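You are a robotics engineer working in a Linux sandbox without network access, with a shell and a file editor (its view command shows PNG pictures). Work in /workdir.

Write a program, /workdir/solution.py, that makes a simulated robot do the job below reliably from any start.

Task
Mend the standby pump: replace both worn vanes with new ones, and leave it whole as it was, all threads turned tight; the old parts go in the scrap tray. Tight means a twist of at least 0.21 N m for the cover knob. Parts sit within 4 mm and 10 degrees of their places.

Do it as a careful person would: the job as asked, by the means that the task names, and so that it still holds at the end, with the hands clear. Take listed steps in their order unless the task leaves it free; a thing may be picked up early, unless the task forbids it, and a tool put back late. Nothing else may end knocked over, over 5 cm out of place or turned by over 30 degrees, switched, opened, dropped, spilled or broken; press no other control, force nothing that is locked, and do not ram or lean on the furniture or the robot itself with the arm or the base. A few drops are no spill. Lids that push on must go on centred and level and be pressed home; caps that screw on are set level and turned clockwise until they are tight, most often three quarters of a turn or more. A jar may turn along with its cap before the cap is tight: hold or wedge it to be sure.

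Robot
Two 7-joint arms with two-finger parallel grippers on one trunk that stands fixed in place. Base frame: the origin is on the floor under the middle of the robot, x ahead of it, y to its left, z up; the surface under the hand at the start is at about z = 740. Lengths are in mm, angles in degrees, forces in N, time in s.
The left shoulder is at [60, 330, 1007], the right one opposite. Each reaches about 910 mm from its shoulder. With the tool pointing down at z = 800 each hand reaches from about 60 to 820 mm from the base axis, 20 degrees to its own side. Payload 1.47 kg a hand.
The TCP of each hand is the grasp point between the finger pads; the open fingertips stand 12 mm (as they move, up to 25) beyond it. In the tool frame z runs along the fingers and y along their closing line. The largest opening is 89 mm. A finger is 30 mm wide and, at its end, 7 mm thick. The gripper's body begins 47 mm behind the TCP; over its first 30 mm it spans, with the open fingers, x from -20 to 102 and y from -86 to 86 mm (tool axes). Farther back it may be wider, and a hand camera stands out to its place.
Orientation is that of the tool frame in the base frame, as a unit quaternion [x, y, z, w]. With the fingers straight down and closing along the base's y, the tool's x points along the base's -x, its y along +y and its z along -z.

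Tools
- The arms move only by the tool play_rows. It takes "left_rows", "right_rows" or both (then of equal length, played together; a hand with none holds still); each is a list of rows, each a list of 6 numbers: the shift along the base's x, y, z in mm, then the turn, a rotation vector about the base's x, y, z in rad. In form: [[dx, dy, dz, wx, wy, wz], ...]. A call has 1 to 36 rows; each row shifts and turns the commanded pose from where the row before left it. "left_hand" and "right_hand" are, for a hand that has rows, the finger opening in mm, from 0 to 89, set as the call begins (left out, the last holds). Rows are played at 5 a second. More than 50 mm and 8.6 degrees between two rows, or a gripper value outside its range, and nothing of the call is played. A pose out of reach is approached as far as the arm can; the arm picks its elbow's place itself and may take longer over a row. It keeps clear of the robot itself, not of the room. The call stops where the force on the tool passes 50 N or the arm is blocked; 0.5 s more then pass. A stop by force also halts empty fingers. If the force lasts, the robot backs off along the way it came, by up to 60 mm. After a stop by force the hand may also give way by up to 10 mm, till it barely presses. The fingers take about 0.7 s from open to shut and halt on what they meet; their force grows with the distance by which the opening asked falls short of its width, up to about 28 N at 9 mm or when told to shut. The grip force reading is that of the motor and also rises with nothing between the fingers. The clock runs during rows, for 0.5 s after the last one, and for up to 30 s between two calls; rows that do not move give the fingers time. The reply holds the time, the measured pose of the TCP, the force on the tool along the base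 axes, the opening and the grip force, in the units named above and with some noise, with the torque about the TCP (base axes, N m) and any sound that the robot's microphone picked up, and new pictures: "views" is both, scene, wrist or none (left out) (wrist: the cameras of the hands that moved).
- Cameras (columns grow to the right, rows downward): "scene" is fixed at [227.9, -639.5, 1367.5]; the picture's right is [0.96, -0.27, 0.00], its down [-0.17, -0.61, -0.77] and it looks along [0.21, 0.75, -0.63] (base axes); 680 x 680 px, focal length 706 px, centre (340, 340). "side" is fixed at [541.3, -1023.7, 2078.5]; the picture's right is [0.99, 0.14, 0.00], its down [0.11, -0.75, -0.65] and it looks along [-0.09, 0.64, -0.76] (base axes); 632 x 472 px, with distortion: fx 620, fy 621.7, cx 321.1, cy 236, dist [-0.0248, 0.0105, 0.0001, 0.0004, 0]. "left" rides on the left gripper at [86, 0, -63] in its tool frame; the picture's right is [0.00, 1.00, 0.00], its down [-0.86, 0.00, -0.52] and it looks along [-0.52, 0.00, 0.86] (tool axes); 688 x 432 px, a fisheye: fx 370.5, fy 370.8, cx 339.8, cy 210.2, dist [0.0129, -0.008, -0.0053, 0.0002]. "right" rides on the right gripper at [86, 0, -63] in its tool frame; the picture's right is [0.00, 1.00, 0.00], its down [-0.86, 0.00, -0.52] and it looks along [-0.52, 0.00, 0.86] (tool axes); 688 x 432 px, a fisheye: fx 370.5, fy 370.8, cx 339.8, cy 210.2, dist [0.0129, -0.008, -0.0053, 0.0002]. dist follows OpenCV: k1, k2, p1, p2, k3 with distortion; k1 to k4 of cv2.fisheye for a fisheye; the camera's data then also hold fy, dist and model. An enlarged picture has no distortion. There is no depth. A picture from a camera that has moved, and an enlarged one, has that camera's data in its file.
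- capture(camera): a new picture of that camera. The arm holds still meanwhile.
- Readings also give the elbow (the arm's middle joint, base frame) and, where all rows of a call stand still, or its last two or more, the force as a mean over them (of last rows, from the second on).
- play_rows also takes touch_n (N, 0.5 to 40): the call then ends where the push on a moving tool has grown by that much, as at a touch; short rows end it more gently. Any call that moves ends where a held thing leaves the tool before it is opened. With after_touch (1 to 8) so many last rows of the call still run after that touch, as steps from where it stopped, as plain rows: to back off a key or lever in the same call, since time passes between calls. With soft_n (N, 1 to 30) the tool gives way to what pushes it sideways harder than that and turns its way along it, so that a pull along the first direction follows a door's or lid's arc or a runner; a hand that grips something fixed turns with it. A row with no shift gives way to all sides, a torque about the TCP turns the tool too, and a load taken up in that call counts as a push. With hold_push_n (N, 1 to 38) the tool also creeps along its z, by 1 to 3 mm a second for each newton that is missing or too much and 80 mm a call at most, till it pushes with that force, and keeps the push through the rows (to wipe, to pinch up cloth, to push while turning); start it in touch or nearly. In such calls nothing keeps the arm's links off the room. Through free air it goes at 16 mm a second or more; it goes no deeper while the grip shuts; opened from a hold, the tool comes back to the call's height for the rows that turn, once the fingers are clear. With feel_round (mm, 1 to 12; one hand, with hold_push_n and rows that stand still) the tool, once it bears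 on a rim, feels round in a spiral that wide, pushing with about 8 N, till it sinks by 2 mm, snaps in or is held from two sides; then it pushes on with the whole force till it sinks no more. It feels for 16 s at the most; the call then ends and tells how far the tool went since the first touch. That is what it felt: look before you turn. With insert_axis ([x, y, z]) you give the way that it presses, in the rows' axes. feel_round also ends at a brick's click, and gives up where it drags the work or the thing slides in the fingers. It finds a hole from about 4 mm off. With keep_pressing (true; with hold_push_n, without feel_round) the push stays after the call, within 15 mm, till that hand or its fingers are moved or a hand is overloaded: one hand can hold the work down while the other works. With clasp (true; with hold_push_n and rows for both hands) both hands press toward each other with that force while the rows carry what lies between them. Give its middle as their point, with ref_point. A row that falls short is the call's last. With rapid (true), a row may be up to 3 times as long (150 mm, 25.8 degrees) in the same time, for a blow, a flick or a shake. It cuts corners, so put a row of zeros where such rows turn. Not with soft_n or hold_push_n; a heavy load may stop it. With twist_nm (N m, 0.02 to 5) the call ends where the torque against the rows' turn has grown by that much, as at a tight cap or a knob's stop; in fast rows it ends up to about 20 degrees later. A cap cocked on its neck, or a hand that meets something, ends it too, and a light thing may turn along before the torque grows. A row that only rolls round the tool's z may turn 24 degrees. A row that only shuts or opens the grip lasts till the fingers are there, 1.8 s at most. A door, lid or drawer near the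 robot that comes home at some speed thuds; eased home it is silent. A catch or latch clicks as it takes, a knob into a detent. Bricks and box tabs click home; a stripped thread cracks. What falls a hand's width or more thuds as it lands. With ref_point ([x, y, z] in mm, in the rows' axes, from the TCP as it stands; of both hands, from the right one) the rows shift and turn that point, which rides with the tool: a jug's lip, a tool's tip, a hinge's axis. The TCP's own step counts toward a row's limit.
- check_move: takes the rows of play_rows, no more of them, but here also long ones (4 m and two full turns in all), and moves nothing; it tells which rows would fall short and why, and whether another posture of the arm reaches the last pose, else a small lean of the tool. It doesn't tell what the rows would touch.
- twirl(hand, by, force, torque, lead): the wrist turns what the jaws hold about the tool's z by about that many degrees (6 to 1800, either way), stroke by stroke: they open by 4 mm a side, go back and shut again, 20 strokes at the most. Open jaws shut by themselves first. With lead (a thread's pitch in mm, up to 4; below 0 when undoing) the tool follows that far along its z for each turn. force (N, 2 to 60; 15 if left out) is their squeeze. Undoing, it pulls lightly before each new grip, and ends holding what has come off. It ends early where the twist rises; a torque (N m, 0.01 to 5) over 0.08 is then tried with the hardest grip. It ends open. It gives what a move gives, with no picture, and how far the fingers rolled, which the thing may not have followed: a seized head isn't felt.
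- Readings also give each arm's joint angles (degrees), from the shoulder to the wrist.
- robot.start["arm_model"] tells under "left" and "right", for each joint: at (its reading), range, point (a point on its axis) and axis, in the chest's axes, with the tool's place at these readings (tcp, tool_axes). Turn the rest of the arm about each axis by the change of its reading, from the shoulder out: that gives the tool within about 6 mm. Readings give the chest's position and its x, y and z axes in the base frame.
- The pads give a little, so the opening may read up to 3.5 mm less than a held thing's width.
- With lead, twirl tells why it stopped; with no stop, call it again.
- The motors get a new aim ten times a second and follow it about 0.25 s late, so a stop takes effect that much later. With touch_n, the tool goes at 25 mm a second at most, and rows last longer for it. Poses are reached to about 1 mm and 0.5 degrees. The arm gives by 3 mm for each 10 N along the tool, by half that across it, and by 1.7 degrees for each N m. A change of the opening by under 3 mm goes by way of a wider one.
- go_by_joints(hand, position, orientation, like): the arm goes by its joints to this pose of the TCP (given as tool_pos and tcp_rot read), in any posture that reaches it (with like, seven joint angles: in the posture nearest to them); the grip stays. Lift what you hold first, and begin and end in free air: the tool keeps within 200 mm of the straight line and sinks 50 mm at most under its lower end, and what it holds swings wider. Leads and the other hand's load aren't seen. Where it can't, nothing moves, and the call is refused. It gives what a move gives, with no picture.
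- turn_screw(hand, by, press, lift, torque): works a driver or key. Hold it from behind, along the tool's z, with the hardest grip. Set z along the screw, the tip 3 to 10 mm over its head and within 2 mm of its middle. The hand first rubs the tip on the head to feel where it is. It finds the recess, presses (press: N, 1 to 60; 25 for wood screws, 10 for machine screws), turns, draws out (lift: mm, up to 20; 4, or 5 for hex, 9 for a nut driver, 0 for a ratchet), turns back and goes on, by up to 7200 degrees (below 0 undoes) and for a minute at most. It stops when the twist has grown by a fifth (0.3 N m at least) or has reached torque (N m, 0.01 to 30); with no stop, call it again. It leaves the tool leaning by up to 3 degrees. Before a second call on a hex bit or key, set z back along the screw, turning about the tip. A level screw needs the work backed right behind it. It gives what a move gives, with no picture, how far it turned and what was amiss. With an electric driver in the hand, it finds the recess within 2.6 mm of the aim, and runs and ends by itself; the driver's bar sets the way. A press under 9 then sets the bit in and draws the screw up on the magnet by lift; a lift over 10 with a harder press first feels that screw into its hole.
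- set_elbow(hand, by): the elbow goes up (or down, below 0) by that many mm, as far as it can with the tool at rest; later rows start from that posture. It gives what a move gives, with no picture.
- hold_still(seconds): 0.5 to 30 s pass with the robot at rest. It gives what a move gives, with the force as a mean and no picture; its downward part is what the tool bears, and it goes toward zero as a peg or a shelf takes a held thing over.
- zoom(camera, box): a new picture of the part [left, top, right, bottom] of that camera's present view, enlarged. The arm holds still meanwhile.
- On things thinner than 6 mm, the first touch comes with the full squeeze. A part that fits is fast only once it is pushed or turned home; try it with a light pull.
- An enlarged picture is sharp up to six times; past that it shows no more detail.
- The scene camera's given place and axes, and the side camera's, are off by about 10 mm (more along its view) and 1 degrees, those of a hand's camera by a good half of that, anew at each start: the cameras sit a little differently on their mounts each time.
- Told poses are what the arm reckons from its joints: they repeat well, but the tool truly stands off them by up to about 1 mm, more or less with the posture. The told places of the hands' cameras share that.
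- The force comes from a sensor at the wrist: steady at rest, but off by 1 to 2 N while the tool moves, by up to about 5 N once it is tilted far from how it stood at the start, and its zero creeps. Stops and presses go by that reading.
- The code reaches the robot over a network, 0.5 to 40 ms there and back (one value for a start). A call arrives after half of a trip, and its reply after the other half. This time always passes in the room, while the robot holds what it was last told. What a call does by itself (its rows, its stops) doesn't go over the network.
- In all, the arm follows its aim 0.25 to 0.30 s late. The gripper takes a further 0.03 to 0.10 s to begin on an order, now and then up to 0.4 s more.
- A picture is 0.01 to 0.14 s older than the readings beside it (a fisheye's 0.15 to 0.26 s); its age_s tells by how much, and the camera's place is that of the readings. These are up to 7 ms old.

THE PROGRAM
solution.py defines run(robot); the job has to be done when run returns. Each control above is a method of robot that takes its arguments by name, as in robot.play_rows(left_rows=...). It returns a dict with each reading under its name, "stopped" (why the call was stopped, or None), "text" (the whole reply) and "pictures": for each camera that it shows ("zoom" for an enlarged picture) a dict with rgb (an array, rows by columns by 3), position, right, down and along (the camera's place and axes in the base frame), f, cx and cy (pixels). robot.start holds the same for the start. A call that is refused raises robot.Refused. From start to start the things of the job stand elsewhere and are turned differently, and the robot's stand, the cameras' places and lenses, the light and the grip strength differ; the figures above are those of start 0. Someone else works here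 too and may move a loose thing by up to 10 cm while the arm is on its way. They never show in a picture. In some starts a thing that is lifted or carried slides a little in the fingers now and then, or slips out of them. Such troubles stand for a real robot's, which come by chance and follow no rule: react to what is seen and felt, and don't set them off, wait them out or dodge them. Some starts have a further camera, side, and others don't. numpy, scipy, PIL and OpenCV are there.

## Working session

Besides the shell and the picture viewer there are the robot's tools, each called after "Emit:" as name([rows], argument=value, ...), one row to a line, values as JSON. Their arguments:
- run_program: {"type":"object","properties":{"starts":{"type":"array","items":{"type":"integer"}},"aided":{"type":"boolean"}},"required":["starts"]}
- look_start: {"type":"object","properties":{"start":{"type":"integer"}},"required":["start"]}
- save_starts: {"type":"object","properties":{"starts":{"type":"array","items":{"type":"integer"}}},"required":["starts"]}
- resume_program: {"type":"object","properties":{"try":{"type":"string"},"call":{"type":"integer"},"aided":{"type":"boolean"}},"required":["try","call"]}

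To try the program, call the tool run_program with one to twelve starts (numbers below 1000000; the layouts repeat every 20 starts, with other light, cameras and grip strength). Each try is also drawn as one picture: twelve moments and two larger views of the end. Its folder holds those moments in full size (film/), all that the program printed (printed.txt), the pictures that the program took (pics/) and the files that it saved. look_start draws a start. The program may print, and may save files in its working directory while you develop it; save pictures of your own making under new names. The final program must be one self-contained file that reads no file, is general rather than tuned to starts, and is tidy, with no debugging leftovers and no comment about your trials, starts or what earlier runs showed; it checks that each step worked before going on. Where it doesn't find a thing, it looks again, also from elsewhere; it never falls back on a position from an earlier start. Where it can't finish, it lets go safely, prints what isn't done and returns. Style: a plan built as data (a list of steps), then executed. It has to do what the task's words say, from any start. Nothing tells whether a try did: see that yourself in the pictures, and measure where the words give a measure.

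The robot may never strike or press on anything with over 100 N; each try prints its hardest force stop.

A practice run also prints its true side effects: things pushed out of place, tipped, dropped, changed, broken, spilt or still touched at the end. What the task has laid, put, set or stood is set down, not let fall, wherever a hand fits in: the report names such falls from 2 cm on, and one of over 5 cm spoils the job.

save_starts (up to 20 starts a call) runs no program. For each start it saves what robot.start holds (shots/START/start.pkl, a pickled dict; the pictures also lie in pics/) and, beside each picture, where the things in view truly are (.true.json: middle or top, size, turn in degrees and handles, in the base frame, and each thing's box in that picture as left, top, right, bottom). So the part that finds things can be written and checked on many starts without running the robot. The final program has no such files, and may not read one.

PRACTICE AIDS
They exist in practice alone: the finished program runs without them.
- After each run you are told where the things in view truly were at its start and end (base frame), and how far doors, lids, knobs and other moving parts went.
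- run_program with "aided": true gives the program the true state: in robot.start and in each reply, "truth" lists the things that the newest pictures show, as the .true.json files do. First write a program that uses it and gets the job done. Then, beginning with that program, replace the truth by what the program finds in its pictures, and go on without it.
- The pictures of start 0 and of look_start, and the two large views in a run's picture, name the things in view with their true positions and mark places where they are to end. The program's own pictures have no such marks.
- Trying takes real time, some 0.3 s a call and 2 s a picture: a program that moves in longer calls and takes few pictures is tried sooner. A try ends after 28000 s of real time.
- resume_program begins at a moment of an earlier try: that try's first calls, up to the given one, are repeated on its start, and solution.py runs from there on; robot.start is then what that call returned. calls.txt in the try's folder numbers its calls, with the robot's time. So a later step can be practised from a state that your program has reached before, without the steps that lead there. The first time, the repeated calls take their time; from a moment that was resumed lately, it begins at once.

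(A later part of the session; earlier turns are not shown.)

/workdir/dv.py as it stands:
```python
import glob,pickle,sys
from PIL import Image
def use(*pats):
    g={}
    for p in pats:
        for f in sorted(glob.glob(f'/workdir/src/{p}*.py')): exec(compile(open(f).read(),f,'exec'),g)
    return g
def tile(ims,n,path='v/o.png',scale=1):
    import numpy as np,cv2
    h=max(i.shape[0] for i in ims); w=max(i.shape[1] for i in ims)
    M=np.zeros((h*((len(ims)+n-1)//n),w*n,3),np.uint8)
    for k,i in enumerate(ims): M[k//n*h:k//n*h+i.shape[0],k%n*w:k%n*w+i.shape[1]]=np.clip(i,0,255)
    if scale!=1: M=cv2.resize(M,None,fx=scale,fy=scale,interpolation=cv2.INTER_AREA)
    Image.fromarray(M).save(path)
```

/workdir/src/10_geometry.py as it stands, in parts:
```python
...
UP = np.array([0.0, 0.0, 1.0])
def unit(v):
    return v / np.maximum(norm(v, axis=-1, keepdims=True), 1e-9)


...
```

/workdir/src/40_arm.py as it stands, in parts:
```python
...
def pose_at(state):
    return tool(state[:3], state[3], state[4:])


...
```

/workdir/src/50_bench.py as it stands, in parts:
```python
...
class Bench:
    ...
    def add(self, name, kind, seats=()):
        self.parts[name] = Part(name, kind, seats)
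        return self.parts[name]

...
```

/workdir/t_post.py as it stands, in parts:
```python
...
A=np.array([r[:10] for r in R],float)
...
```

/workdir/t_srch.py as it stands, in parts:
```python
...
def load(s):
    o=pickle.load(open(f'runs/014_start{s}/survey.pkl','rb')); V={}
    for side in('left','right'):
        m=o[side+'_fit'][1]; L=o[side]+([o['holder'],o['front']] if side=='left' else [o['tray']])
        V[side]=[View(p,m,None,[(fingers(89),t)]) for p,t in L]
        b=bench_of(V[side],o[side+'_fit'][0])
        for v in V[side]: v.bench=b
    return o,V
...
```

```bash
cd /workdir; cat src/70_job*; cat x/dev.py
```

```text
# ---------------------------------------------------------------- the steps of the job

# Yaw, pitch and distance of the views from which a hand's camera is calibrated on the pump.
CALIBRATION = [(30, 0, 225), (80, 35, 235), (130, 0, 320), (180, 0, 205), (225, 35, 240), (270, -12, 240)]
KNOB_SEATS = {"left": frame(STUD_PLACES[0] + EAR_TOP * UP), "right": frame(STUD_PLACES[1] + EAR_TOP * UP)}
COVER_SEAT = frame(RIM * UP)
TIGHT = 0.3
VANE_NAMES = ("first", "second")


def pump_sightings(bench):
    """Rough poses of the pump: from the fixed cameras and the hands as they stand, then from other lookouts."""
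    pictures = [bench.robot.capture(camera=name)["pictures"][name] for name in bench.robot.start["pictures"]]
    poses = [pose for picture in pictures for pose in knob_pairs(View(picture), BENCH_HEIGHT)]
    yield from sorted(poses, key=lambda p: -sum(norm(place_of(p) - place_of(q)) < 40 for q in poses))
    for arm, y, yaw in itertools.product(bench.arms, (180, 20), (0, 180)):
        bench.use(arm).travel(tool((400, arm.sign * y, arm.home[2]), arm.sign * yaw), bench.terrain())
        yield from knob_pairs(arm.look(), BENCH_HEIGHT)


def calibrate(bench, arm):
    """Fits the pump and the hand camera's mount to pictures from all round it, which are returned.

    The pictures tell heights least well, so the bench keeps its given height if they nearly agree with it."""
    terrain, views = bench.terrain(), []
    arm.mount = frame()
    for yaw, pitch, distance in CALIBRATION:
        bench.use(arm).travel(arm.viewpoint(carry(bench.pump, 80 * UP), arm.sign * yaw, pitch, distance), terrain)
        views.append(arm.look())
    ring = carry(bench.pump, [radius * way for radius in (140, 180, 220) for way in ROUND])
    arm.bench = np.median(np.vstack([sample(v.rgb, v.project(ring[v.sees(ring, bench.bodies())])) for v in views]), 0)
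    for view in views:
        view.bench = arm.bench
    knobs = [Piece(KNOB, seat, RED) for seat in KNOB_SEATS.values()]
    fit = fit_edges(views, knobs, bench.pump, (12, 12, 10, 0.01, 0.01, 3), (20, 12, 7, 4, 2.5), mount_spreads=(7, 7, 15, 1, 1, 1))
    fit = fit_edges(views, [*knobs, Piece(COVER, COVER_SEAT, VIOLET)], fit.pose, (10, 10, 10, 0.01, 0.01, 3), (2.5, 1.5, 1),
                    mount_spreads=(6, 6, 6, 1, 1, 1))
    lack = BENCH_HEIGHT - fit.pose[2, 3]
    lack *= abs(lack) < 4.5
    arm.mount = inv(views[0].told) @ raised(views[0].pose, lack)
    for view in views:
        view.mount = arm.mount
    return fit._replace(pose=raised(fit.pose, lack)), views


def set_pump(bench, pose):
    bench.pump = pose
    bench.add("cover", COVER_KIND, [pose @ COVER_SEAT])
    bench.add("rotor", FULL_ROTOR, [pose @ frame(ROTOR_PLACE)])
    for side, seat in KNOB_SEATS.items():
        bench.add(f"{side} knob", KNOB_KIND, [pose @ seat, raised(pose @ seat, THREAD_LENGTH)])


def find_pump(bench):
    for pose in pump_sightings(bench):
        set_pump(bench, pose)
        for arm in (bench.right, bench.left):
            fit, arm.first_views = calibrate(bench, arm)
            if fit.support < FAINT:
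                break
            set_pump(bench, fit.pose)
        else:
            bench.bare = bare_bench(bench.left.first_views + bench.right.first_views, bench.terrain())
            bench.extent = hull(bench.bare)
            return
    raise Trouble("the pump was not found")


def find_thing(bench, name, kind):
    part = bench.add(name, kind)
    if not any(bench.seek(part, arm.first_views, place_of(bench.pump), 420) for arm in bench.arms):
        bench.locate(part)


def find_new_vanes(bench):
    seats = [bench.parts["holder"].pose @ frame(place) for place in HOLDER_SLOTS]
    seats.sort(key=lambda seat: norm(place_of(seat) - place_of(bench.pump)))
    seats = [seat @ spin(180 * (seat[:3, 0] @ bench.pump[:3, 0] < 0)) for seat in seats]
    vanes = [bench.add(f"{name} new vane", NEW_VANE, [seat]) for name, seat in zip(VANE_NAMES, seats)]
    for vane in vanes:
        if not bench.examine(vane, vane.pose):
            bench.locate(vane)
    bench.remember(bench.left.first_views + bench.right.first_views)


def twirl(bench, arm, knob, by, **options):
    """Turns a knob on its stud till the wrist tells of a stop, which is returned."""
    yaw = arm.mid_yaw + 120 * np.sign(by)
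    knob.pose = raised(knob.seats[0], knob.pose[2, 3] - knob.seats[0][2, 3])
    grip = KNOB_KIND.grips[0]._replace(pose=frame(KNOB_GRIP * UP, (yaw - bearing(knob.pose[:, 0])) * UP) @ DOWN)
    reach_for(bench, knob, arm, grip, 48)
    lowest = place_of(knob.seats[0]) + KNOB_GRIP * UP
    for _ in range(6):
        for _ in range(2):
            arm.move(tool(lowest + np.clip(arm.place[2] - lowest[2], 0, THREAD_LENGTH) * UP, yaw))
        stopped = arm.call("twirl", hand=arm.side, by=by, lead=float(np.sign(by) * THREAD_PITCH), **options)
        knob.pose = arm.pose @ inv(grip.pose)
        if stopped:
            return stopped
    return ""


def on_stud(knob):
    return any(knob.astray(seat) < 5 for seat in knob.seats)


def unscrew(bench, side):
    knob, arm = bench.parts[f"{side} knob"], getattr(bench, side)
    if not knob.known:
        bench.locate(knob)
    if arm.load or not on_stud(knob):
        return
    if "come off" not in twirl(bench, arm, knob, -720, force=25):
        arm.set_opening(48)
        back_out(arm)
        knob.known = False
        raise Trouble(f"the {knob.name} has not come off")
    arm.take(knob, KNOB_KIND.grips[0].width)
    lift(bench, arm)


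def set_aside(bench, name, side, wish):
    part, arm = bench.parts[name], getattr(bench, side)

    def aside():
        return part.pose[2, 2] > 0.99 and part.pose[2, 3] < bench.pump[2, 3] + 4 and arm.distance_to(part.middle) < 660

    bring(bench, part, aside, lambda: spare_goals(bench, part, carry(bench.pump, wish), [(UP, 0)], arm), set_down, [arm])


def slot_seat(bench, rotor, angle):
    """The pose of a vane in the rotor's slot at an angle: its outer edge stands just off the bore."""
    slot = rotor @ spin(angle)
    ahead, beside, _ = carry(inv(slot), place_of(bench.pump))
    return slot @ frame((ahead + np.sqrt(BORE_RADIUS ** 2 - beside ** 2) - 16.3, 0, 0))


def vane_colours(bench, seat, views):
    """How black and how brown the top of a vane in this seat would look in the views."""
    top = carry(seat, [(x, y, 44) for x in range(-10, 11, 2) for y in (-1, 0, 1)])
    return np.array([np.mean([sample(view.likeness(colour), view.project(top)) for view in views]) for colour in (BLACK, BROWN)])


def rotor_views(bench):
    centre = bench.pump @ frame(ROTOR_PLACE)
    views = bench.views_of(carry(centre, 44 * UP), 160, carry(centre, drum(46, (15, 44)).corners))
    if not views:
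        raise Trouble("no hand can get a view of the rotor")
    return views


def inspect_rotor(bench):
    """Finds the rotor's slots, and tells the worn vanes, which are brown, from the sound black ones."""
    views, quarters = rotor_views(bench), range(0, 360, 90)
    rotor = max((bench.pump @ frame(ROTOR_PLACE, a * UP) for a in range(0, 90, 2)),
                key=lambda pose: sum(vane_colours(bench, slot_seat(bench, pose, a), views).max() for a in quarters))
    vanes = [Piece(VANE, inv(rotor) @ slot_seat(bench, rotor, a), None, True) for a in quarters]
    fit = fit_edges(views, [Piece(ROTOR, frame(), None, True), *vanes], rotor, (1.5, 1.5, 1, 0.01, 0.01, 3), (2.5, 1.5, 1, 0.7),
                    [(PUMP, bench.pump)])
    seats = [slot_seat(bench, fit.pose, a) for a in quarters]
    colours = [vane_colours(bench, seat, views) for seat in seats]
    worn = [seat for seat, (black, brown) in zip(seats, colours) if brown > max(black, 0.25)]
    if fit.support < FAINT or len(worn) != 2:
        raise Trouble(f"{len(worn)} worn vanes were seen in the rotor")
    bench.add("rotor", ROTOR_KIND, [fit.pose])
    for k, seat in enumerate(seats):
        bench.add(f"end of slot {k}", SLOT_END_KIND, [seat])
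    for k, seat in enumerate(seat for seat in seats if not any(seat is other for other in worn)):
        bench.add(f"{VANE_NAMES[k]} sound vane", NEW_VANE, [seat])
    for name, seat, other in zip(VANE_NAMES, worn, worn[::-1]):
        bench.add(f"{name} worn vane", WORN_VANE, [seat, other])
        bench.parts[f"{name} new vane"].seats[:0] = [seat, other]
    bench.remember(views)


def in_tray(bench, vane):
    return TRAY_ROOM.depth(carry(inv(bench.parts["tray"].pose), vane.middle)) > 0


def lay_in_tray(bench, arm, goal, opening):
    """Lays the held vane on the tray's floor. One that is held on end is leant over, to sink down flat."""
    vane, tray = arm.load, bench.parts["tray"]
    in_tray_frame = inv(tray.pose) @ goal
    arm.travel(raised(goal, 21 + arm.leeway) @ inv(arm.hold), bench.terrain())
    if not bench.confirm(tray, arm.look(), (3, 3, 0.1, 0.01, 0.01, 3)):
        raise Trouble("the tray is not where it was")
    goal = tray.pose @ in_tray_frame
    align(arm, goal)
    if lower(arm, goal, 3) > 12:
        lift(bench, arm)
        tray.known = False
        raise Trouble("something is in the way in the tray")
    arm.load, vane.known = None, False
    arm.set_opening(opening + 6)
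    back_out(arm)


def scrap(bench, name):
    vane, tray = bench.parts[name], bench.parts["tray"]

    def goals():
        if not tray.known:
            bench.locate(tray)
        terrain, poses = bench.terrain(vane), []
        for lean, side, yaw in itertools.product((20, 90, 160), (25, -25), (0, 180)):
            for up in ((0, s * np.sin(np.radians(lean)), np.cos(np.radians(lean))) for s in (1, -1)):
                poses.append(tray.pose @ WORN_VANE.resting(np.array(up), np.array([side, 0, TRAY_FLOOR]), yaw))
        return [Goal(pose, -50 * terrain.gap(carry(pose, WORN_VANE.skin), 8)) for pose in poses]

    if not tray.known:
        bench.locate(tray)
    bring(bench, vane, lambda: in_tray(bench, vane), goals, lay_in_tray, bench.arms, any_grip=True)


def lower_into_slot(bench, arm, goal, opening):
    """The hand's own camera sees the held vane edge on, so the other hand looks too; both views are pinned on the rotor."""
    vane, rotor = arm.load, bench.parts["rotor"]
    hover(bench, arm, goal)
    points = np.vstack([vane.points, rotor.points])
    views = [arm.look(points), *bench.side_views(arm, points)]
    for view in views:
        fit = fit_edges([view], [Piece(ROTOR, frame(), None, True)], rotor.pose, (2, 2, 0.05, 0.01, 0.01, 0.01), (4, 2.5, 1.5, 1),
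                        [*bench.bodies(rotor), (VANE, vane.pose)])
        if fit.support > FAINT:
            view.mount = inv(view.told) @ rotor.pose @ inv(fit.pose) @ view.pose
    gauge_load(bench, arm, views)
    outward = np.sign(goal[:3, 0] @ (place_of(goal) - place_of(rotor.pose)))
    steps = [(1, 0), (-1, 0), (0, 0.9), (0, -0.9), (2, 0), (-2, 0), (1.5, 1.5), (1.5, -1.5)]
    sink(arm, goal @ frame((0.4 * outward, 0, 0)), [frame((along * outward, across, 0)) for along, across in steps])
    release(arm, goal, opening)
    vane.known = bench.examine(vane, goal)


def fit_vane(bench, name):
    vane = bench.parts[name]
    seat = vane.seats[0]
    goals = [Goal(seat @ twin, 200 * bool(k)) for k, twin in enumerate(NEW_VANE.twins)]
    bring(bench, vane, lambda: vane.astray(seat) < 3.5, lambda: goals, lower_into_slot, [bench.left])


def check_rotor(bench):
    """Sees that a black vane is down in each of the four slots, and refits any that is not."""
    views = rotor_views(bench)
    vanes = [part for part in bench.parts.values() if part.kind is NEW_VANE]
    for vane in vanes:
        fit = refit(NEW_VANE, vane.seats[0], views, bench.bodies(vane), (2, 2, 2, 2, 2, 2), (3, 1.5, 1))
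        vane.pose, vane.known = fit.pose, fit.support > LIKELY
    for vane in vanes:
        fit_vane(bench, vane.name)


def lower_over_studs(bench, arm, goal, opening):
    hover(bench, arm, goal)
    gauge_load(bench, arm)
    turns = [spin(0.8), spin(-0.8)] * (arm.load.kind is COVER_KIND)
    sink(arm, goal, [*NUDGES[:7], *turns, *NUDGES[7:]])
    leave(bench, arm, goal, opening)


def fit_cover(bench):
    cover = bench.parts["cover"]
    bring(bench, cover, lambda: cover.astray(cover.seats[0]) < 3, lambda: [Goal(cover.seats[0])], lower_over_studs, [bench.left])


def tighten(bench, side):
    knob, arm = bench.parts[f"{side} knob"], getattr(bench, side)
    goals = [Goal(knob.seats[1] @ twin) for twin in KNOB_KIND.twins]
    bring(bench, knob, lambda: on_stud(knob), lambda: goals, lower_over_studs, [arm])
    stopped = twirl(bench, arm, knob, 720, torque=TIGHT)
    back_out(arm)
    if "rose to the torque" not in stopped:
        knob.known = False
        raise Trouble(f"the {knob.name} has not come tight")
    knob.pose = knob.seats[0]
    if not bench.confirm(knob, arm.look(knob.points), (1, 1, 3, 0.1, 0.1, 0.1)) or knob.astray(knob.seats[0]) > 3.5:
        twirl(bench, arm, knob, -90, force=60)
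        raise Trouble(f"the {knob.name} is tight before it is down")


def check_tray(bench):
    tray = bench.parts["tray"]
    if not bench.examine(tray, tray.pose):
        bench.locate(tray)
    for name in VANE_NAMES:
        vane = bench.parts[f"{name} worn vane"]
        vane.known = in_tray(bench, vane) and bench.examine(vane, vane.pose)
        scrap(bench, vane.name)


def clear_hands(bench):
    for arm in bench.arms:
        if arm.load:
            lift(bench, arm)
            if not regrasp(bench, arm.load, arm):
                raise Trouble(f"there is no room for the {arm.load.name}")
    bench.park(*bench.arms)


# ---------------------------------------------------------------- the plan

Step = namedtuple("Step", "text action arguments", defaults=((),))

PLAN = [
    Step("find the pump and calibrate the hand cameras on it", find_pump),
    Step("find the scrap tray", find_thing, ("tray", TRAY_KIND)),
    Step("find the vane holder", find_thing, ("holder", HOLDER_KIND)),
    Step("find the new vanes", find_new_vanes),
    Step("unscrew the left knob", unscrew, ("left",)),
    Step("set the left knob aside", set_aside, ("left knob", "left", (-75, 145, 0))),
    Step("unscrew the right knob", unscrew, ("right",)),
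    Step("set the right knob aside", set_aside, ("right knob", "right", (0, -145, 0))),
    Step("set the cover aside", set_aside, ("cover", "left", (125, 240, 0))),
    Step("find the worn vanes", inspect_rotor),
    Step("lay the first worn vane in the scrap tray", scrap, ("first worn vane",)),
    Step("lay the second worn vane in the scrap tray", scrap, ("second worn vane",)),
    Step("fit the first new vane", fit_vane, ("first new vane",)),
    Step("fit the second new vane", fit_vane, ("second new vane",)),
    Step("check the four vanes", check_rotor),
    Step("put the cover back", fit_cover),
    Step("screw the left knob tight", tighten, ("left",)),
    Step("screw the right knob tight", tighten, ("right",)),
    Step("check the scrap tray", check_tray),
    Step("take the hands clear", clear_hands),
]
TRIES = 14


def attempt(bench, step):
    """Carries out a step, again and again if need be; tells whether it worked."""
    tries = 0
    while tries < TRIES:
        try:
            step.action(bench, *step.arguments)
            return True
        except (Trouble, bench.robot.Refused) as trouble:
            print(f"trouble while trying to {step.text}: {trouble}")
            tries += getattr(trouble, "tries", 1)
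    return False


def run(robot):
    bench = Bench(robot)
    for index, step in enumerate(PLAN):
        if not attempt(bench, step):
            attempt(bench, PLAN[-1])
            print("Not done:", "; ".join(left.text for left in PLAN[index:-1] or [step]))
            return
    print("The pump is mended.")
# dev harness (never part of the final program)
import pickle, time, os, traceback, json
np.set_printoptions(precision=1, suppress=True, linewidth=220)
CFG = json.load(open('/workdir/x/cfg.json')) if os.path.exists('/workdir/x/cfg.json') else {}
_log = open('log.txt', 'w'); D = dict(n=0, truth=[], pic=0, views=[])
def log(*a): print(*a, file=_log, flush=True)
KINDS = dict(KNOB_KIND=KNOB_KIND, COVER_KIND=COVER_KIND, NEW_VANE=NEW_VANE, WORN_VANE=WORN_VANE, HOLDER_KIND=HOLDER_KIND, TRAY_KIND=TRAY_KIND, ROTOR_KIND=ROTOR_KIND, FULL_ROTOR=FULL_ROTOR, SLOT_END_KIND=SLOT_END_KIND)
TN = dict(KNOB_KIND='cover knob', COVER_KIND='pump cover', NEW_VANE='carbon vane', WORN_VANE='worn vane', TRAY_KIND='scrap tray')
def kname(k): return next(n for n, v in KINDS.items() if v is k)
def versus(kind, pose):
    if pose is None: return 'none'
    c = carry(pose, kind.middle); s = f'at {c} tilt {angle_between(pose[:3,2],UP):.1f} yaw {bearing(pose[:,0]):.1f}'
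    ts = [t for t in D['truth'] if t['name'] == TN.get(kname(kind)) and 'centre' in t]
    if ts:
        t = min(ts, key=lambda t: norm(c - t['centre'])); s += f" | err {c - t['centre']} true tilt {t['tilt']} yaw {t['yaw']}"
    return s
class Proxy:
    def __init__(s, robot): s._r = robot; s.start = robot.start; s.Refused = robot.Refused; D['truth'] = robot.start.get('truth', [])
    def __getattr__(s, name):
        def f(**kw):
            try: r = getattr(s._r, name)(**kw)
            except s._r.Refused as e: log('   REFUSED', name, e); raise
            D['n'] += 1
            if r.get('truth'): D['truth'] = r['truth']
            if name in ('check_move',):
                if 'short' in r['text']: log('   check_move:', r['text'][:150].replace('\n', ' '))
                return r
            if name in ('capture', 'zoom'): return r
            side = kw.get('hand') or ('left' if 'left_rows' in kw else 'right')
            if side + '_tool_pos' not in r: return r
            P = frame(r[side + '_tool_pos'], Rotation.from_quat(r[side + '_tcp_rot']).as_rotvec(degrees=True))
            o = {k: v for k, v in kw.items() if not k.endswith('rows') and k != 'hand'}
            extra = [l for l in r['text'].split('\n') if not l.startswith(('time', 'left', 'right', 'chest', 'stopped', 'strokes'))]
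            log(f"  #{D['n']} t{r['time']} {name if name!='play_rows' else len(kw[side+'_rows'])} {side[0]} {coordinates(P, 150 if side=='left' else -150)} F{np.array(r[side+'_ft_force'])} op{r[side+'_opening']}" + (f" J{np.round(r[side+'_joint angles']).astype(int)}" if len(kw.get(side+'_rows','x'*9))>8 else ''), o or '', r['stopped'] or '', *extra)
            return r
        return f
def _wrap(name, show):
    f = globals()[name]
    def g(*a, **k):
        t = time.time(); D['depth'] = D.get('depth', 0) + 1
        try: r = f(*a, **k)
        finally: D['depth'] -= 1
        if D['depth'] == 0: log(f'   {name}', show(r, *a, **k), f'({time.time()-t:.1f}s)')
        return r
    globals()[name] = g
def _fit(r, kind, *a, **k):
    if CFG.get('keep', True):
        vs = next(x for x in a if isinstance(x, list) and x and isinstance(x[0], View)); bodies = next((x for x in a if isinstance(x, list) and x and isinstance(x[0], tuple)), [])
        ids = []
        for v in vs:
            if not hasattr(v, 'id'):
                v.id = D['pic'] = D['pic'] + 1
                pickle.dump((v.picture, v.mount, v.bench, v.own[0][1], v.opening, D['truth']), open(f'view{v.id}.pkl', 'wb'))
            ids.append(v.id)
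        D['fit'] = D.get('fit', 0) + 1
        names = {id(PUMP): 'PUMP', **{id(k_.shell): n for n, k_ in KINDS.items()}}
        pickle.dump(dict(kind=kname(kind), pose=r.pose, views=ids, first=a[0] if isinstance(a[0], np.ndarray) else None, bodies=[(names[id(s)], p) for s, p in bodies], truth=D['truth'], support=r.support), open(f"fit{D['fit']}.pkl", 'wb'))
    return f"[{D.get('fit')}] {kname(kind)} sup {r.support:.2f} " + versus(kind, r.pose)
for n in ('refit', 'polish'): _wrap(n, _fit)
_wrap('fit_edges', lambda r, views, pieces, pose, *a, **k: f'sup {r.support:.2f} at {place_of(r.pose)} yaw {bearing(r.pose[:,0]):.2f} moved {place_of(r.pose)-place_of(pose)} mount {place_of(views[0].mount)}')
_wrap('plan_move', lambda r, bench, part, grips, goals, arms: f'{part.name} {len(grips)}x{len(goals)} -> ' + ('NONE' if r is None else f'{r.arm.side} w{r.grip.width:.0f} o{r.opening} c{r.grip.cost:.0f} pick {r.arm.aim(part.pose@r.grip.pose)} place {r.arm.aim(r.goal@r.grip.pose)}'))
_drag = drag
def drag(bench, part):
    t = time.time(); log('   DRAG', part.name, versus(part.kind, part.pose)); r = _drag(bench, part); log('   DRAG ->', r, versus(part.kind, part.pose), f'({time.time()-t:.1f}s)'); return r
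_look = Arm.look
def look(s, points=None):
    v = _look(s, points); v.opening = s.opening; return v
Arm.look = look
_lift = lift
def lift(bench, arm):
    """deliberate drops: cfg drop_p = chances for the successive picks of one step"""
    ps = D.get('chances') or [0]; p = ps.pop(0) * CFG.get('drop_w', {}).get(arm.load.name.split()[-1], 1); D['drop_at'] = None
    if D['rnd'].random() < p:
        D['drop_at'] = D['rnd'].uniform(40, 130) if D['rnd'].random() < CFG.get('natural', .7) else D['rnd'].uniform(10, 300)
    return _lift(bench, arm)
_play = Arm.play
def play(s, states, opening=None, **o):
    if s.load and D.get('drop_at') is not None and opening is None:
        st = list(states); way = np.r_[0, np.cumsum(norm(np.diff(np.array(st)[:, :3], axis=0), axis=1))]
        if way[-1] > D['drop_at']:
            k = int(np.searchsorted(way, D['drop_at'])) - 1; D['drop_at'] = None
            stopped = k > 0 and _play(s, st[:k + 1], **o)
            if stopped: return stopped
            log('   DELIBERATE DROP', s.load.name, versus(s.load.kind, s.load.pose))
            st = st[max(k, 0):max(k, 0) + 3]; _play(s, st + st[-1:] * 2, round(s.width + 12)); _play(s, [s.aimed] * 5, 0); _play(s, [s.aimed] * 5, 0)
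            return ''
        D['drop_at'] -= way[-1]
    return _play(s, states, opening, **o)
Arm.play = play
def measure(bench):
    for side in ('left', 'right'):
        knob, arm = bench.parts[f'{side} knob'], getattr(bench, side)
        grip = KNOB_KIND.grips[0]._replace(pose=frame(KNOB_GRIP * UP, (arm.mid_yaw - bearing(knob.pose[:, 0])) * UP) @ DOWN)
        reach_for(bench, knob, arm, grip, 48); z0 = arm.read('torque')[2]; arm.set_opening(0); arm.set_opening(0); out = []
        for k in range(12):
            arm.play([arm.aimed, *[arm.aimed + (0, 0, 0, -1.5, 0, 0)] * 3])
            t = [t for t in D['truth'] if t['name'] == 'cover knob']; t = min(t, key=lambda t: norm(knob.middle - t['centre']))['yaw'] if t else None
            out.append(f"{arm.state[3]:.1f}:{arm.read('torque')[2] - z0:.2f}:{t}")
            if abs(arm.read('torque')[2] - z0) > .42: break
        log('MEASURE', side, *out); arm.set_opening(48); back_out(arm)
    bench.park(*bench.arms)
SHELLS = {'PUMP': PUMP, **{n: k_.shell for n, k_ in KINDS.items()}}
def save(bench, i):
    names = {id(v): n for n, v in SHELLS.items()}
    for k, v in enumerate(bench.memories):
        if not hasattr(v, 'file'):
            v.file = os.path.abspath(f'mem{k}.pkl')
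            pickle.dump((v.picture, v.mount, v.bench, v.own[0][1], v.opening, [(names[id(s)], p) for s, p in v.own[1:]]), open(v.file, 'wb'))
    pickle.dump(dict(n=D['n'], step=i, pump=bench.pump, bare=bench.bare, memories=[os.path.basename(v.file) for v in bench.memories], mem_from=CFG.get('mem_from'), parts=[(p.name, kname(p.kind), p.seats, p.pose, p.known, p.fallen, p.misses) for p in bench.parts.values()],
        arms=[dict(mount=a.mount, bench=a.bench, load=a.load and a.load.name, hold=a.hold, width=a.width, home=a.home, first_pose=a.first_pose, pic=a.first_view.picture) for a in bench.arms]), open(f'state{i}.pkl', 'wb'))
def run(robot):
    robot = Proxy(robot); first = 0
    D['rnd'] = np.random.default_rng(CFG.get('seed', 0) + (int(np.sum(robot.start['pictures']['left']['rgb'], dtype=np.int64)) if robot.start.get('pictures', {}).get('left') else 0))
    if CFG.get('resume'):
        path = min(CFG['resume'], key=lambda c: abs(c[1] - robot.start['time']))[0]; S = pickle.load(open(path, 'rb')); first = S['step']; D['n'] = S['n']
        robot.start = dict(robot._r.hold_still(seconds=0.5)); D['n'] += 1; robot.start['pictures'] = {s: a['pic'] for s, a in zip(('left', 'right'), S['arms'])}
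    bench = Bench(robot)
    if CFG.get('resume'):
        bench.pump, bench.bare = S['pump'], S['bare']
        bench.extent = hull(bench.bare)
        for name in S['memories']:
            pic, mount, bc, hand, op, own = pickle.load(open(os.path.dirname(path) + '/' + name, 'rb'))
            v = View(pic, mount, bc, [(fingers(op), hand), *((SHELLS[n], p) for n, p in own)]); v.opening = op; bench.memories.append(v)
        for n, k, seats, pose, known, fallen, misses in S['parts']:
            p = bench.add(n, KINDS[k], seats); p.pose, p.known, p.fallen, p.misses = pose, known, fallen, misses
        for a, d in zip(bench.arms, S['arms']):
            a.mount, a.bench, a.hold, a.width, a.home, a.first_pose = (d[k] for k in ('mount', 'bench', 'hold', 'width', 'home', 'first_pose')); a.load = d['load'] and bench.parts[d['load']]
    t0 = time.time()
    for i, step in enumerate(PLAN):
        if i < first or i in CFG.get('skip', []): continue
        save(bench, i); log(f"STEP {i} {step.text}  call {D['n']} real {time.time()-t0:.0f}s")
        if i >= CFG.get('until', 99): break
        k = 0; D['chances'] = list(CFG.get('drop_p', []))
        while k < CFG.get('tries', TRIES):
            try: step.action(bench, *step.arguments); break
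            except (Trouble, robot.Refused) as e: log('TROUBLE', e, f'(real {time.time()-t0:.0f}s)'); k += getattr(e, 'tries', 1)
            except Exception: log(traceback.format_exc()); print(traceback.format_exc()); save(bench, 100 + i); return
        else:
            save(bench, 100 + i); log('FAILED', step.text, 'call', D['n']); print('FAILED', step.text); return
    log('DONE', time.time() - t0); print('done')
    if CFG.get('measure'): measure(bench)
```

```bash
cd /workdir; cat t_post.py; cat t_drag.py; cat show.py; cat cfg.py; cat mk.py; python3 - <<'E'
import pickle,numpy as np
np.set_printoptions(precision=2,suppress=True)
s=pickle.load(open('shots/0/start.pkl','rb'))
for side in ('left',):
    m=s['arm_model'][side]
    for k,v in m.items():
        if isinstance(v,list) and isinstance(v[0],dict):
            for j in v: print(j)
        else: print(k,v)
E
```

```text
from dv import *
import re
globals().update(use('00','10','2','30','40'))
np.set_printoptions(precision=0,suppress=True,linewidth=200)
AM=pickle.load(open('shots/6/start.pkl','rb'))['arm_model']
def fk(side,J):
    m=AM[side]; T=np.eye(4); pts=[]
    for q,a,p,ax in zip(J,m['at'],m['point'],m['axis']):
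        pts.append(carry(T,p)); T=T@frame(p)@frame(turn=unit(np.array(ax))*(q-a))@frame(-np.array(p))
    return np.array(pts+[carry(T,m['tcp'])])+(0,0,1007)
R=[]
for f in glob.glob('runs/02[2-9]*/log.txt'):
    for l in open(f):
        m=re.match(r'  #(\d+) t\S+ \S+ ([lr]) \[([^]]*)\].* J\[([^]]*)\]',l)
        if m:
            side='left' if m.group(2)=='l' else 'right'; st=np.array(m.group(3).split(),float); J=np.array(m.group(4).split(),float)
            P=pose_at(st); S=np.array([60,330 if side=='left' else -330,1007]); W=carry(P,(0,0,-247)); pts=fk(side,J)
            R.append((norm(W-S),norm((W-S)[:2]),J[3],pts[3][2],pts[3][0],J[5],norm(st[4:]),'blocked' in l,pts[4][2],abs(J[0]),f[5:-8],m.group(1),J,st,pts))
A=np.array([r[:10] for r in R],float)
if __name__=='__main__':
  print(len(R),np.abs(np.array([r[-1][-1]-r[-2][:3] for r in R])).mean(0))
  print('dist  n  j4(min med max)  elbow z(min,5%,med) elbow x(min,5%) blocked')
  for lo in range(100,760,30):
    a=A[(A[:,0]>=lo)&(A[:,0]<lo+30)]
    if len(a): print(lo,len(a),np.percentile(a[:,2],[0,50,100]),np.percentile(a[:,3],[0,5,50]),np.percentile(a[:,4],[0,5]),int(a[:,7].sum()),'j6',np.percentile(a[:,5],[0,5]),'j1',np.percentile(a[:,9],[95,100]))
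  for r in R:
    if r[7] and r[10]!='028_start206' or r[7] and int(r[11])<200: print(r[10],r[11],round(r[0]),r[12],r[-1][3],r[-1][4])
from dv import *
import sys,time
G=use('00','10','2','30','40','50','60','70'); globals().update(G)
np.set_printoptions(precision=1,suppress=True,linewidth=200)
class Rob:
    class Refused(Exception): pass
    def __init__(s): s.start=pickle.load(open('shots/0/start.pkl','rb'))
    def check_move(s,**k): return dict(text='every row is in reach')
def mkbench(run,i):
    f=pickle.load(open(f'runs/{run}/fit{i}.pkl','rb'))
    b=Bench(Rob()); S=pickle.load(open(sorted(glob.glob(f'runs/{run}/state*.pkl'))[-1],'rb')); b.pump=S['pump']; b.bare=S['bare']; b.extent=hull(b.bare)
    for k,(n,p) in enumerate(f['bodies']):
        if n!='PUMP': q=b.add(f'b{k}',G[n],[p])
    part=b.add('it',G[f['kind']],[f['pose']])
    for a in b.arms: a.home=a.place
    return b,part
if __name__=='__main__':
  ims=[]
  for a in sys.argv[1:]:
    run,i=a.split(':'); b,part=mkbench(run,int(i)); T=b.terrain(part)
    t=time.time(); ws=ways_out(b,part,T); t1=time.time(); ps=presses(b,part,T); t2=time.time()
    print(a,part.middle,len(ws),len(ps),'%.1f %.1f'%(t1-t,t2-t1),ws[:3])
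    ways = ((shift, arm, pose) for shift, (arm, pose) in itertools.product(ws, ps[:300])
            if all(T.gap(carry(frame(share * shift) @ pose, hand_points(0)), 2) > 1 for share in np.linspace(1, 0.1, 8)))
    w=next(ways,None); print(time.time()-t2, w and (w[0],w[1].side,coordinates(w[2],0)))
    t=time.time(); gs=all_grips(b,part); print(len(gs),'grips',time.time()-t)
    here=np.array([*part.middle[:2], b.pump[2, 3]])
    m=plan_move(b,part,gs,spare_goals(b,part,here,part.kind.stances,b.left),b.arms); print('regrasp',m and (m.arm.side,m.grip.width,m.grip.cost,m.arm.aim(part.pose@m.grip.pose)),time.time()-t)
    H=np.clip((b.terrain().heights-740)*3+40,0,255).astype(np.uint8); im=cv2.cvtColor(H,cv2.COLOR_GRAY2RGB)
    r,c=T.cells(part.points); im[r,c]=(255,0,0)
    if w:
        r,c=T.cells(part.points+w[0]); im[r,c]=(0,255,0)
        tp=carry(w[2],skin_of_fingers(0)); r,c=T.cells(tp[tp[:,2]<tp[:,2].min()+6]); im[r,c]=(0,120,255)
    r,c=T.cells(part.middle); ims.append(cv2.resize(im[r-110:r+110,c-110:c+110][::-1,::-1],None,fx=2,fy=2,interpolation=cv2.INTER_NEAREST))
  tile(ims,3)
from dv import *
g=use('00','10','2','30'); globals().update(g)
import time
np.set_printoptions(precision=1,suppress=True,linewidth=200)
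from t_srch import draw
def getview(run,i):
    p,m,b,t,op,tr=pickle.load(open(f'runs/{run}/view{i}.pkl','rb')); v=View(p,m,b,[(fingers(op),t)]); v.truth=tr; v.tool=t; return v
def getfit(run,i):
    f=pickle.load(open(f'runs/{run}/fit{i}.pkl','rb')); f['kname']=f['kind']; f['kind']=g[f['kind']]; f['views']=[getview(run,k) for k in f['views']]
    f['bodies']=[(PUMP if n=='PUMP' else g[n].shell,p) for n,p in f['bodies']]; f['terrain']=Terrain(place_of(f['bodies'][0][1]),f['bodies']); return f
def pic(f,v,pose=None,half=230):
    pose=f['pose'] if pose is None else pose; k=f['kind']
    c=v.project(carry(pose,k.middle)); r=0.75*k.size*v.pixels_per_mm(carry(pose,k.middle)); z=half/r
    M=np.array([[z,0,half-z*c[0]],[0,z,half-z*c[1]]]); im=cv2.warpAffine((255*(v.picture['rgb']/255.)**.65).astype(np.uint8),M,(2*half,2*half),flags=cv2.INTER_CUBIC)
    _,px,_=outline(v,k.solids,pose,f['bodies'],False)
    for u in (px-c)*z+half: cv2.circle(im,(int(round(u[0]*16)),int(round(u[1]*16))),18,(0,255,0),-1,cv2.LINE_AA,4)
    return im
if __name__=='__main__':
    ims=[]
    for a in sys.argv[1:]:
        run,ids=a.split(':')
        for i in ids.split(','):
            f=getfit(run,int(i)); ims+=[pic(f,v) for v in f['views'][:3]]
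    tile(ims,3 if len(ims)!=4 else 4,scale=1 if len(ims)<7 else .75)
import sys,json,subprocess
cfg=eval('dict('+(sys.argv[1] if len(sys.argv)>1 else '')+')')
if cfg.get('resume'):
    import pickle,re
    out=[]
    for a in cfg['resume'].split():
        run,k=a.split(':'); p=f'/workdir/runs/{run}/state{k}.pkl'; n=pickle.load(open(p,'rb'))['n']
        line=next(l for l in open(f'/workdir/runs/{run}/calls.txt') if re.match(rf'\s*{n}\b',l))
        print(run,'call',n,'|',line[:90].strip()); out.append((p,float(re.search(r'(\d+\.\d+)',line).group(1))))
    cfg['resume']=out
subprocess.run(['python3','/workdir/mk.py','/workdir/x/dev.py'])
s=open('/workdir/solution.py').read()
import re
s=re.sub(r"CFG = json.load.*",lambda m:'CFG = '+repr(cfg),s); open('/workdir/solution.py','w').write(s)
compile(s,'s','exec')
import sys,glob
src='\n\n'.join(open(f).read() for f in sorted(glob.glob('/workdir/src/*.py')))
for t in sys.argv[1:]: src+='\n\n'+open(t).read()
open('/workdir/solution.py','w').write(src)
at [39.07, -16.87, -14.48, 118.44, -4.27, 77.94, -153.89]
range [[-175.0, 175.0], [-116.0, 118.0], [-175.0, 175.0], [-3.0, 181.0], [-175.0, 175.0], [-95.0, 178.0], [-175.0, 175.0]]
point [[60.0, 330.0, 0.0], [60.0, 330.0, 0.0], [-6.0, 383.6, 280.4], [40.0, 363.1, 295.1], [357.9, 214.0, 299.3], [357.9, 214.0, 299.3], [426.2, 180.6, 202.3]]
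axis [[0.0, 0.0, -1.0], [0.6303, 0.7764, 0.0], [0.2253, -0.1829, -0.957], [0.4244, 0.9026, -0.0726], [-0.8785, 0.4299, 0.2086], [0.4396, 0.8982, 0.0003], [-0.0004, -0.0001, 1.0]]
slides [False, False, False, False, False, False, False]
tcp [426.3, 180.6, 52.5]
tool_axes [[-1.0, -0.0006, -0.0004], [-0.0006, 1.0, 0.0001], [0.0004, 0.0001, -1.0]]
```

```bash
cd /workdir; cat > t_post2.py <<'E'
from t_post import *
def posture(side,poses):
    S=np.array([60,330 if side=='left' else -330,1007])
    z=poses[...,:3,2]; wrist=poses[...,:3,3]-247*z-S
    fore=unit(wrist*(1-UP))
    for _ in range(4):
        end=wrist-76*unit(fore-np.sum(fore*z,-1,keepdims=True)*z)
        span=norm(end,axis=-1,keepdims=True); out=unit(end*(1-UP))
        slope=np.arcsin(end[...,2:]/span)-np.arccos(np.clip((span**2+351.2**2-297.7**2)/(2*351.2*span),-1,1))-np.radians(12.75)
        fore=out*np.cos(slope)+UP*np.sin(slope)
    bend=np.sum(z*(out*np.sin(slope)-UP*np.cos(slope)),-1)
    return span[...,0],np.degrees(np.arcsin(bend)),np.degrees(np.arccos(np.sum(fore*z,-1)))
if __name__=='__main__':
  B=np.array([posture('left' if r[-1][0][1]>0 else 'right',pose_at(r[-2])) for r in R])
  J=np.array([r[-3] for r in R]); sp=np.array([norm(r[-1][4]-r[-1][0]) for r in R]); main=np.array([r[10][:3] in('022','023') or (r[10][:3]=='028' and int(r[11])<45) for r in R])
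  ok=abs(J[:,2])<15
  print('span err',np.percentile((B[:,0]-sp)[ok],[0,5,50,95,100]),'j6 err',np.percentile((B[:,2]-J[:,5])[ok],[0,5,50,95,100]))
  print('span n nmain j4 elbowx(min,5,50) |j3| blocked')
  for lo in range(60,420,20):
    k=(B[:,0]>=lo)&(B[:,0]<lo+20)
    if k.any(): print(lo,k.sum(),(k&main).sum(),np.percentile(J[k,3],[0,50,100]),np.percentile(A[k,4],[0,5,50]),np.percentile(abs(J[k,2]),[50,100]),A[k,7].sum())
  print('bend n nmain j6 j5')
  for lo in range(-60,40,5):
    k=(B[:,1]>=lo)&(B[:,1]<lo+5)
    if k.any(): print(lo,k.sum(),(k&main).sum(),np.percentile(J[k,5],[0,50,100]),np.percentile(abs(J[k,4]),[0,50,100]),A[k,7].sum())
E
python3 t_post2.py
```

```text
span err [-149.   -2.    0.    2.  144.] j6 err [-6. -1. -0.  1. 89.]
span n nmain j4 elbowx(min,5,50) |j3| blocked
80 3 0 [164. 175. 181.] [-186. -169.  -12.] [ 62. 129.] 0.0
100 23 0 [179. 181. 181.] [-235. -231. -110.] [55. 92.] 2.0
120 52 0 [175. 181. 181.] [-216. -210.  -98.] [ 22. 126.] 1.0
140 44 0 [170. 178. 181.] [-210. -196.  -72.] [ 16. 135.] 1.0
160 24 0 [160. 174. 177.] [-211. -147.  -57.] [ 27. 133.] 1.0
180 35 2 [157. 170. 181.] [-186. -147.  -56.] [ 26. 143.] 3.0
200 44 4 [139. 165. 179.] [-141. -109.  -34.] [ 36. 148.] 0.0
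220 109 11 [132. 162. 174.] [-140. -111.   10.] [20. 95.] 2.0
240 135 3 [127. 158. 175.] [-167. -131.   13.] [ 22. 114.] 9.0
260 212 19 [135. 154. 163.] [-170.  -36.   50.] [ 17. 112.] 0.0
280 152 8 [123. 150. 152.] [-163. -144.   68.] [ 18. 101.] 0.0
300 243 15 [114. 146. 152.] [-158.    3.   77.] [ 17. 124.] 0.0
320 342 35 [108. 142. 154.] [-141. -135.   83.] [ 18. 120.] 0.0
340 450 62 [116. 138. 146.] [-170. -129.   90.] [ 16. 114.] 0.0
360 859 140 [100. 134. 151.] [-130. -120.  113.] [ 16. 120.] 0.0
380 715 107 [118. 130. 158.] [-125. -119.  106.] [ 17. 116.] 0.0
400 704 111 [ 82. 124. 142.] [-118. -112.  129.] [ 16. 121.] 0.0
bend n nmain j6 j5
-50 2 0 [48. 48. 48.] [175. 176. 176.] 0.0
-40 3 0 [41. 49. 55.] [144. 145. 173.] 0.0
-35 5 0 [-48.  31.  52.] [  7. 144. 175.] 0.0
-30 8 0 [-60.  28.  78.] [ 34. 144. 159.] 0.0
-25 16 0 [-58.  26.  58.] [  5. 136. 166.] 0.0
-20 21 0 [-50.  24.  54.] [  5. 130. 163.] 0.0
-15 15 0 [-48.  20.  70.] [ 39. 111. 175.] 0.0
-10 8 0 [-32.  32. 101.] [ 41. 108. 157.] 0.0
-5 13 0 [-31.  13.  67.] [ 39.  97. 118.] 0.0
0 33 0 [-32.  13. 107.] [ 22.  90. 141.] 0.0
5 33 0 [-13.  11.  60.] [  3.  53. 104.] 1.0
10 11 1 [10. 17. 41.] [10. 40. 64.] 0.0
15 20 3 [-68.  27.  63.] [ 12.  41. 106.] 1.0
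20 37 3 [ 21.  29. 102.] [ 0. 32. 88.] 0.0
25 152 10 [-46.  29. 103.] [  0.   5. 168.] 0.0
30 225 30 [-40.  34.  97.] [  0.  11. 176.] 1.0
35 456 84 [-68.  39.  98.] [  0.   9. 173.] 1.0
```

```bash
cd /workdir; cat > t_post3.py <<'E'
from t_post2 import *
E=np.array([r[-1][3] for r in R]); bl=A[:,7]>0
print('blocked elbows'); 
seen=set()
for r in R:
    if r[7]:
        k=(r[10],*np.round(r[-1][3]/25))
        if k not in seen: seen.add(k); print(r[10],r[11],r[-1][3],r[12],r[13])
print('free: min x per y bin')
for lo in range(-650,650,100):
    k=(E[:,1]>=lo)&(E[:,1]<lo+100)&~bl
    if k.any(): i=np.flatnonzero(k)[E[k,0].argmin()]; print(lo,k.sum(),E[i],R[i][10])
E
python3 t_post3.py
```

```text
blocked elbows
028_start212 137 [ 313.  261. 1148.] [  9.  53.  33. 102.  16. -13. -68.] [637. -89. 779. 109. -15.  44.]
028_start206 113 [-161.  509. 1096.] [ 30. -78. -57. 181. -84.  56.  41.] [345. 366. 876. 179.  -8.  31.]
028_start206 119 [-138.  547. 1056.] [ 39. -86. -57. 165. -56.  73.  10.] [334. 383. 918. 164.   4.  20.]
028_start206 161 [-188.  478. 1081.] [ 22. -81. -57. 178. -63.  57.  25.] [323. 372. 880. 183.   5.  24.]
028_start206 163 [-187.  480. 1080.] [ 23. -82. -52. 175. -56.  63.  24.] [318. 384. 900. 183.   4.  22.]
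028_start206 213 [-206.  441. 1083.] [ 14. -81. -55. 181. -57.  55.  19.] [313. 373. 876. 183.   6.  24.]
028_start206 221 [-138.  551. 1029.] [ 41. -93. -44. 159. -49.  90.  17.] [304. 412. 974. 172.   4.  18.]
028_start206 223 [-134.  553. 1045.] [ 42. -90. -43. 157. -47.  88.  17.] [310. 411. 986. 172.   3.  18.]
028_start206 264 [-167.  508. 1080.] [ 30. -82. -51. 157. -36.  81. -34.] [295. 405. 958. 133.   4.  21.]
028_start206 294 [-118.  566. 1042.] [ 44. -88. -62. 156. -44.  83. -54.] [316. 379. 929. 103.  -2.  25.]
028_start206 339 [-125.  562. 1027.] [ 42. -90. -67. 155. -44.  86. -46.] [300. 381. 910. 114.   8.  27.]
028_start206 352 [-151.  529. 1074.] [ 35. -83. -53. 156. -38.  83. -28.] [301. 401. 956. 136.   6.  21.]
028_start214 373 [-211.  240. 1091.] [ 171.   78. -117.  170.   56.   89.  -46.] [182. 199. 831. 133.   1.  -8.]
free: min x per y bin
-650 32 [-110. -552.  906.] 028_start214
-550 81 [-186. -459.  901.] 028_start214
-450 227 [-235. -364. 1020.] 024_start2
-350 1355 [-222. -328. 1104.] 028_start214
-250 292 [-156. -214. 1176.] 028_start201
-150 47 [-134. -148. 1139.] 025_start10
-50 3 [ 120.   43. 1060.] 028_start216
50 295 [ -96.   92. 1094.] 028_start214
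150 631 [-210.  225. 1076.] 028_start214
250 2747 [-161.  294. 1203.] 028_start214
350 444 [-211.  370. 1124.] 024_start6
450 208 [-160.  507. 1102.] 028_start206
550 53 [ -85.  589. 1033.] 028_start211
```

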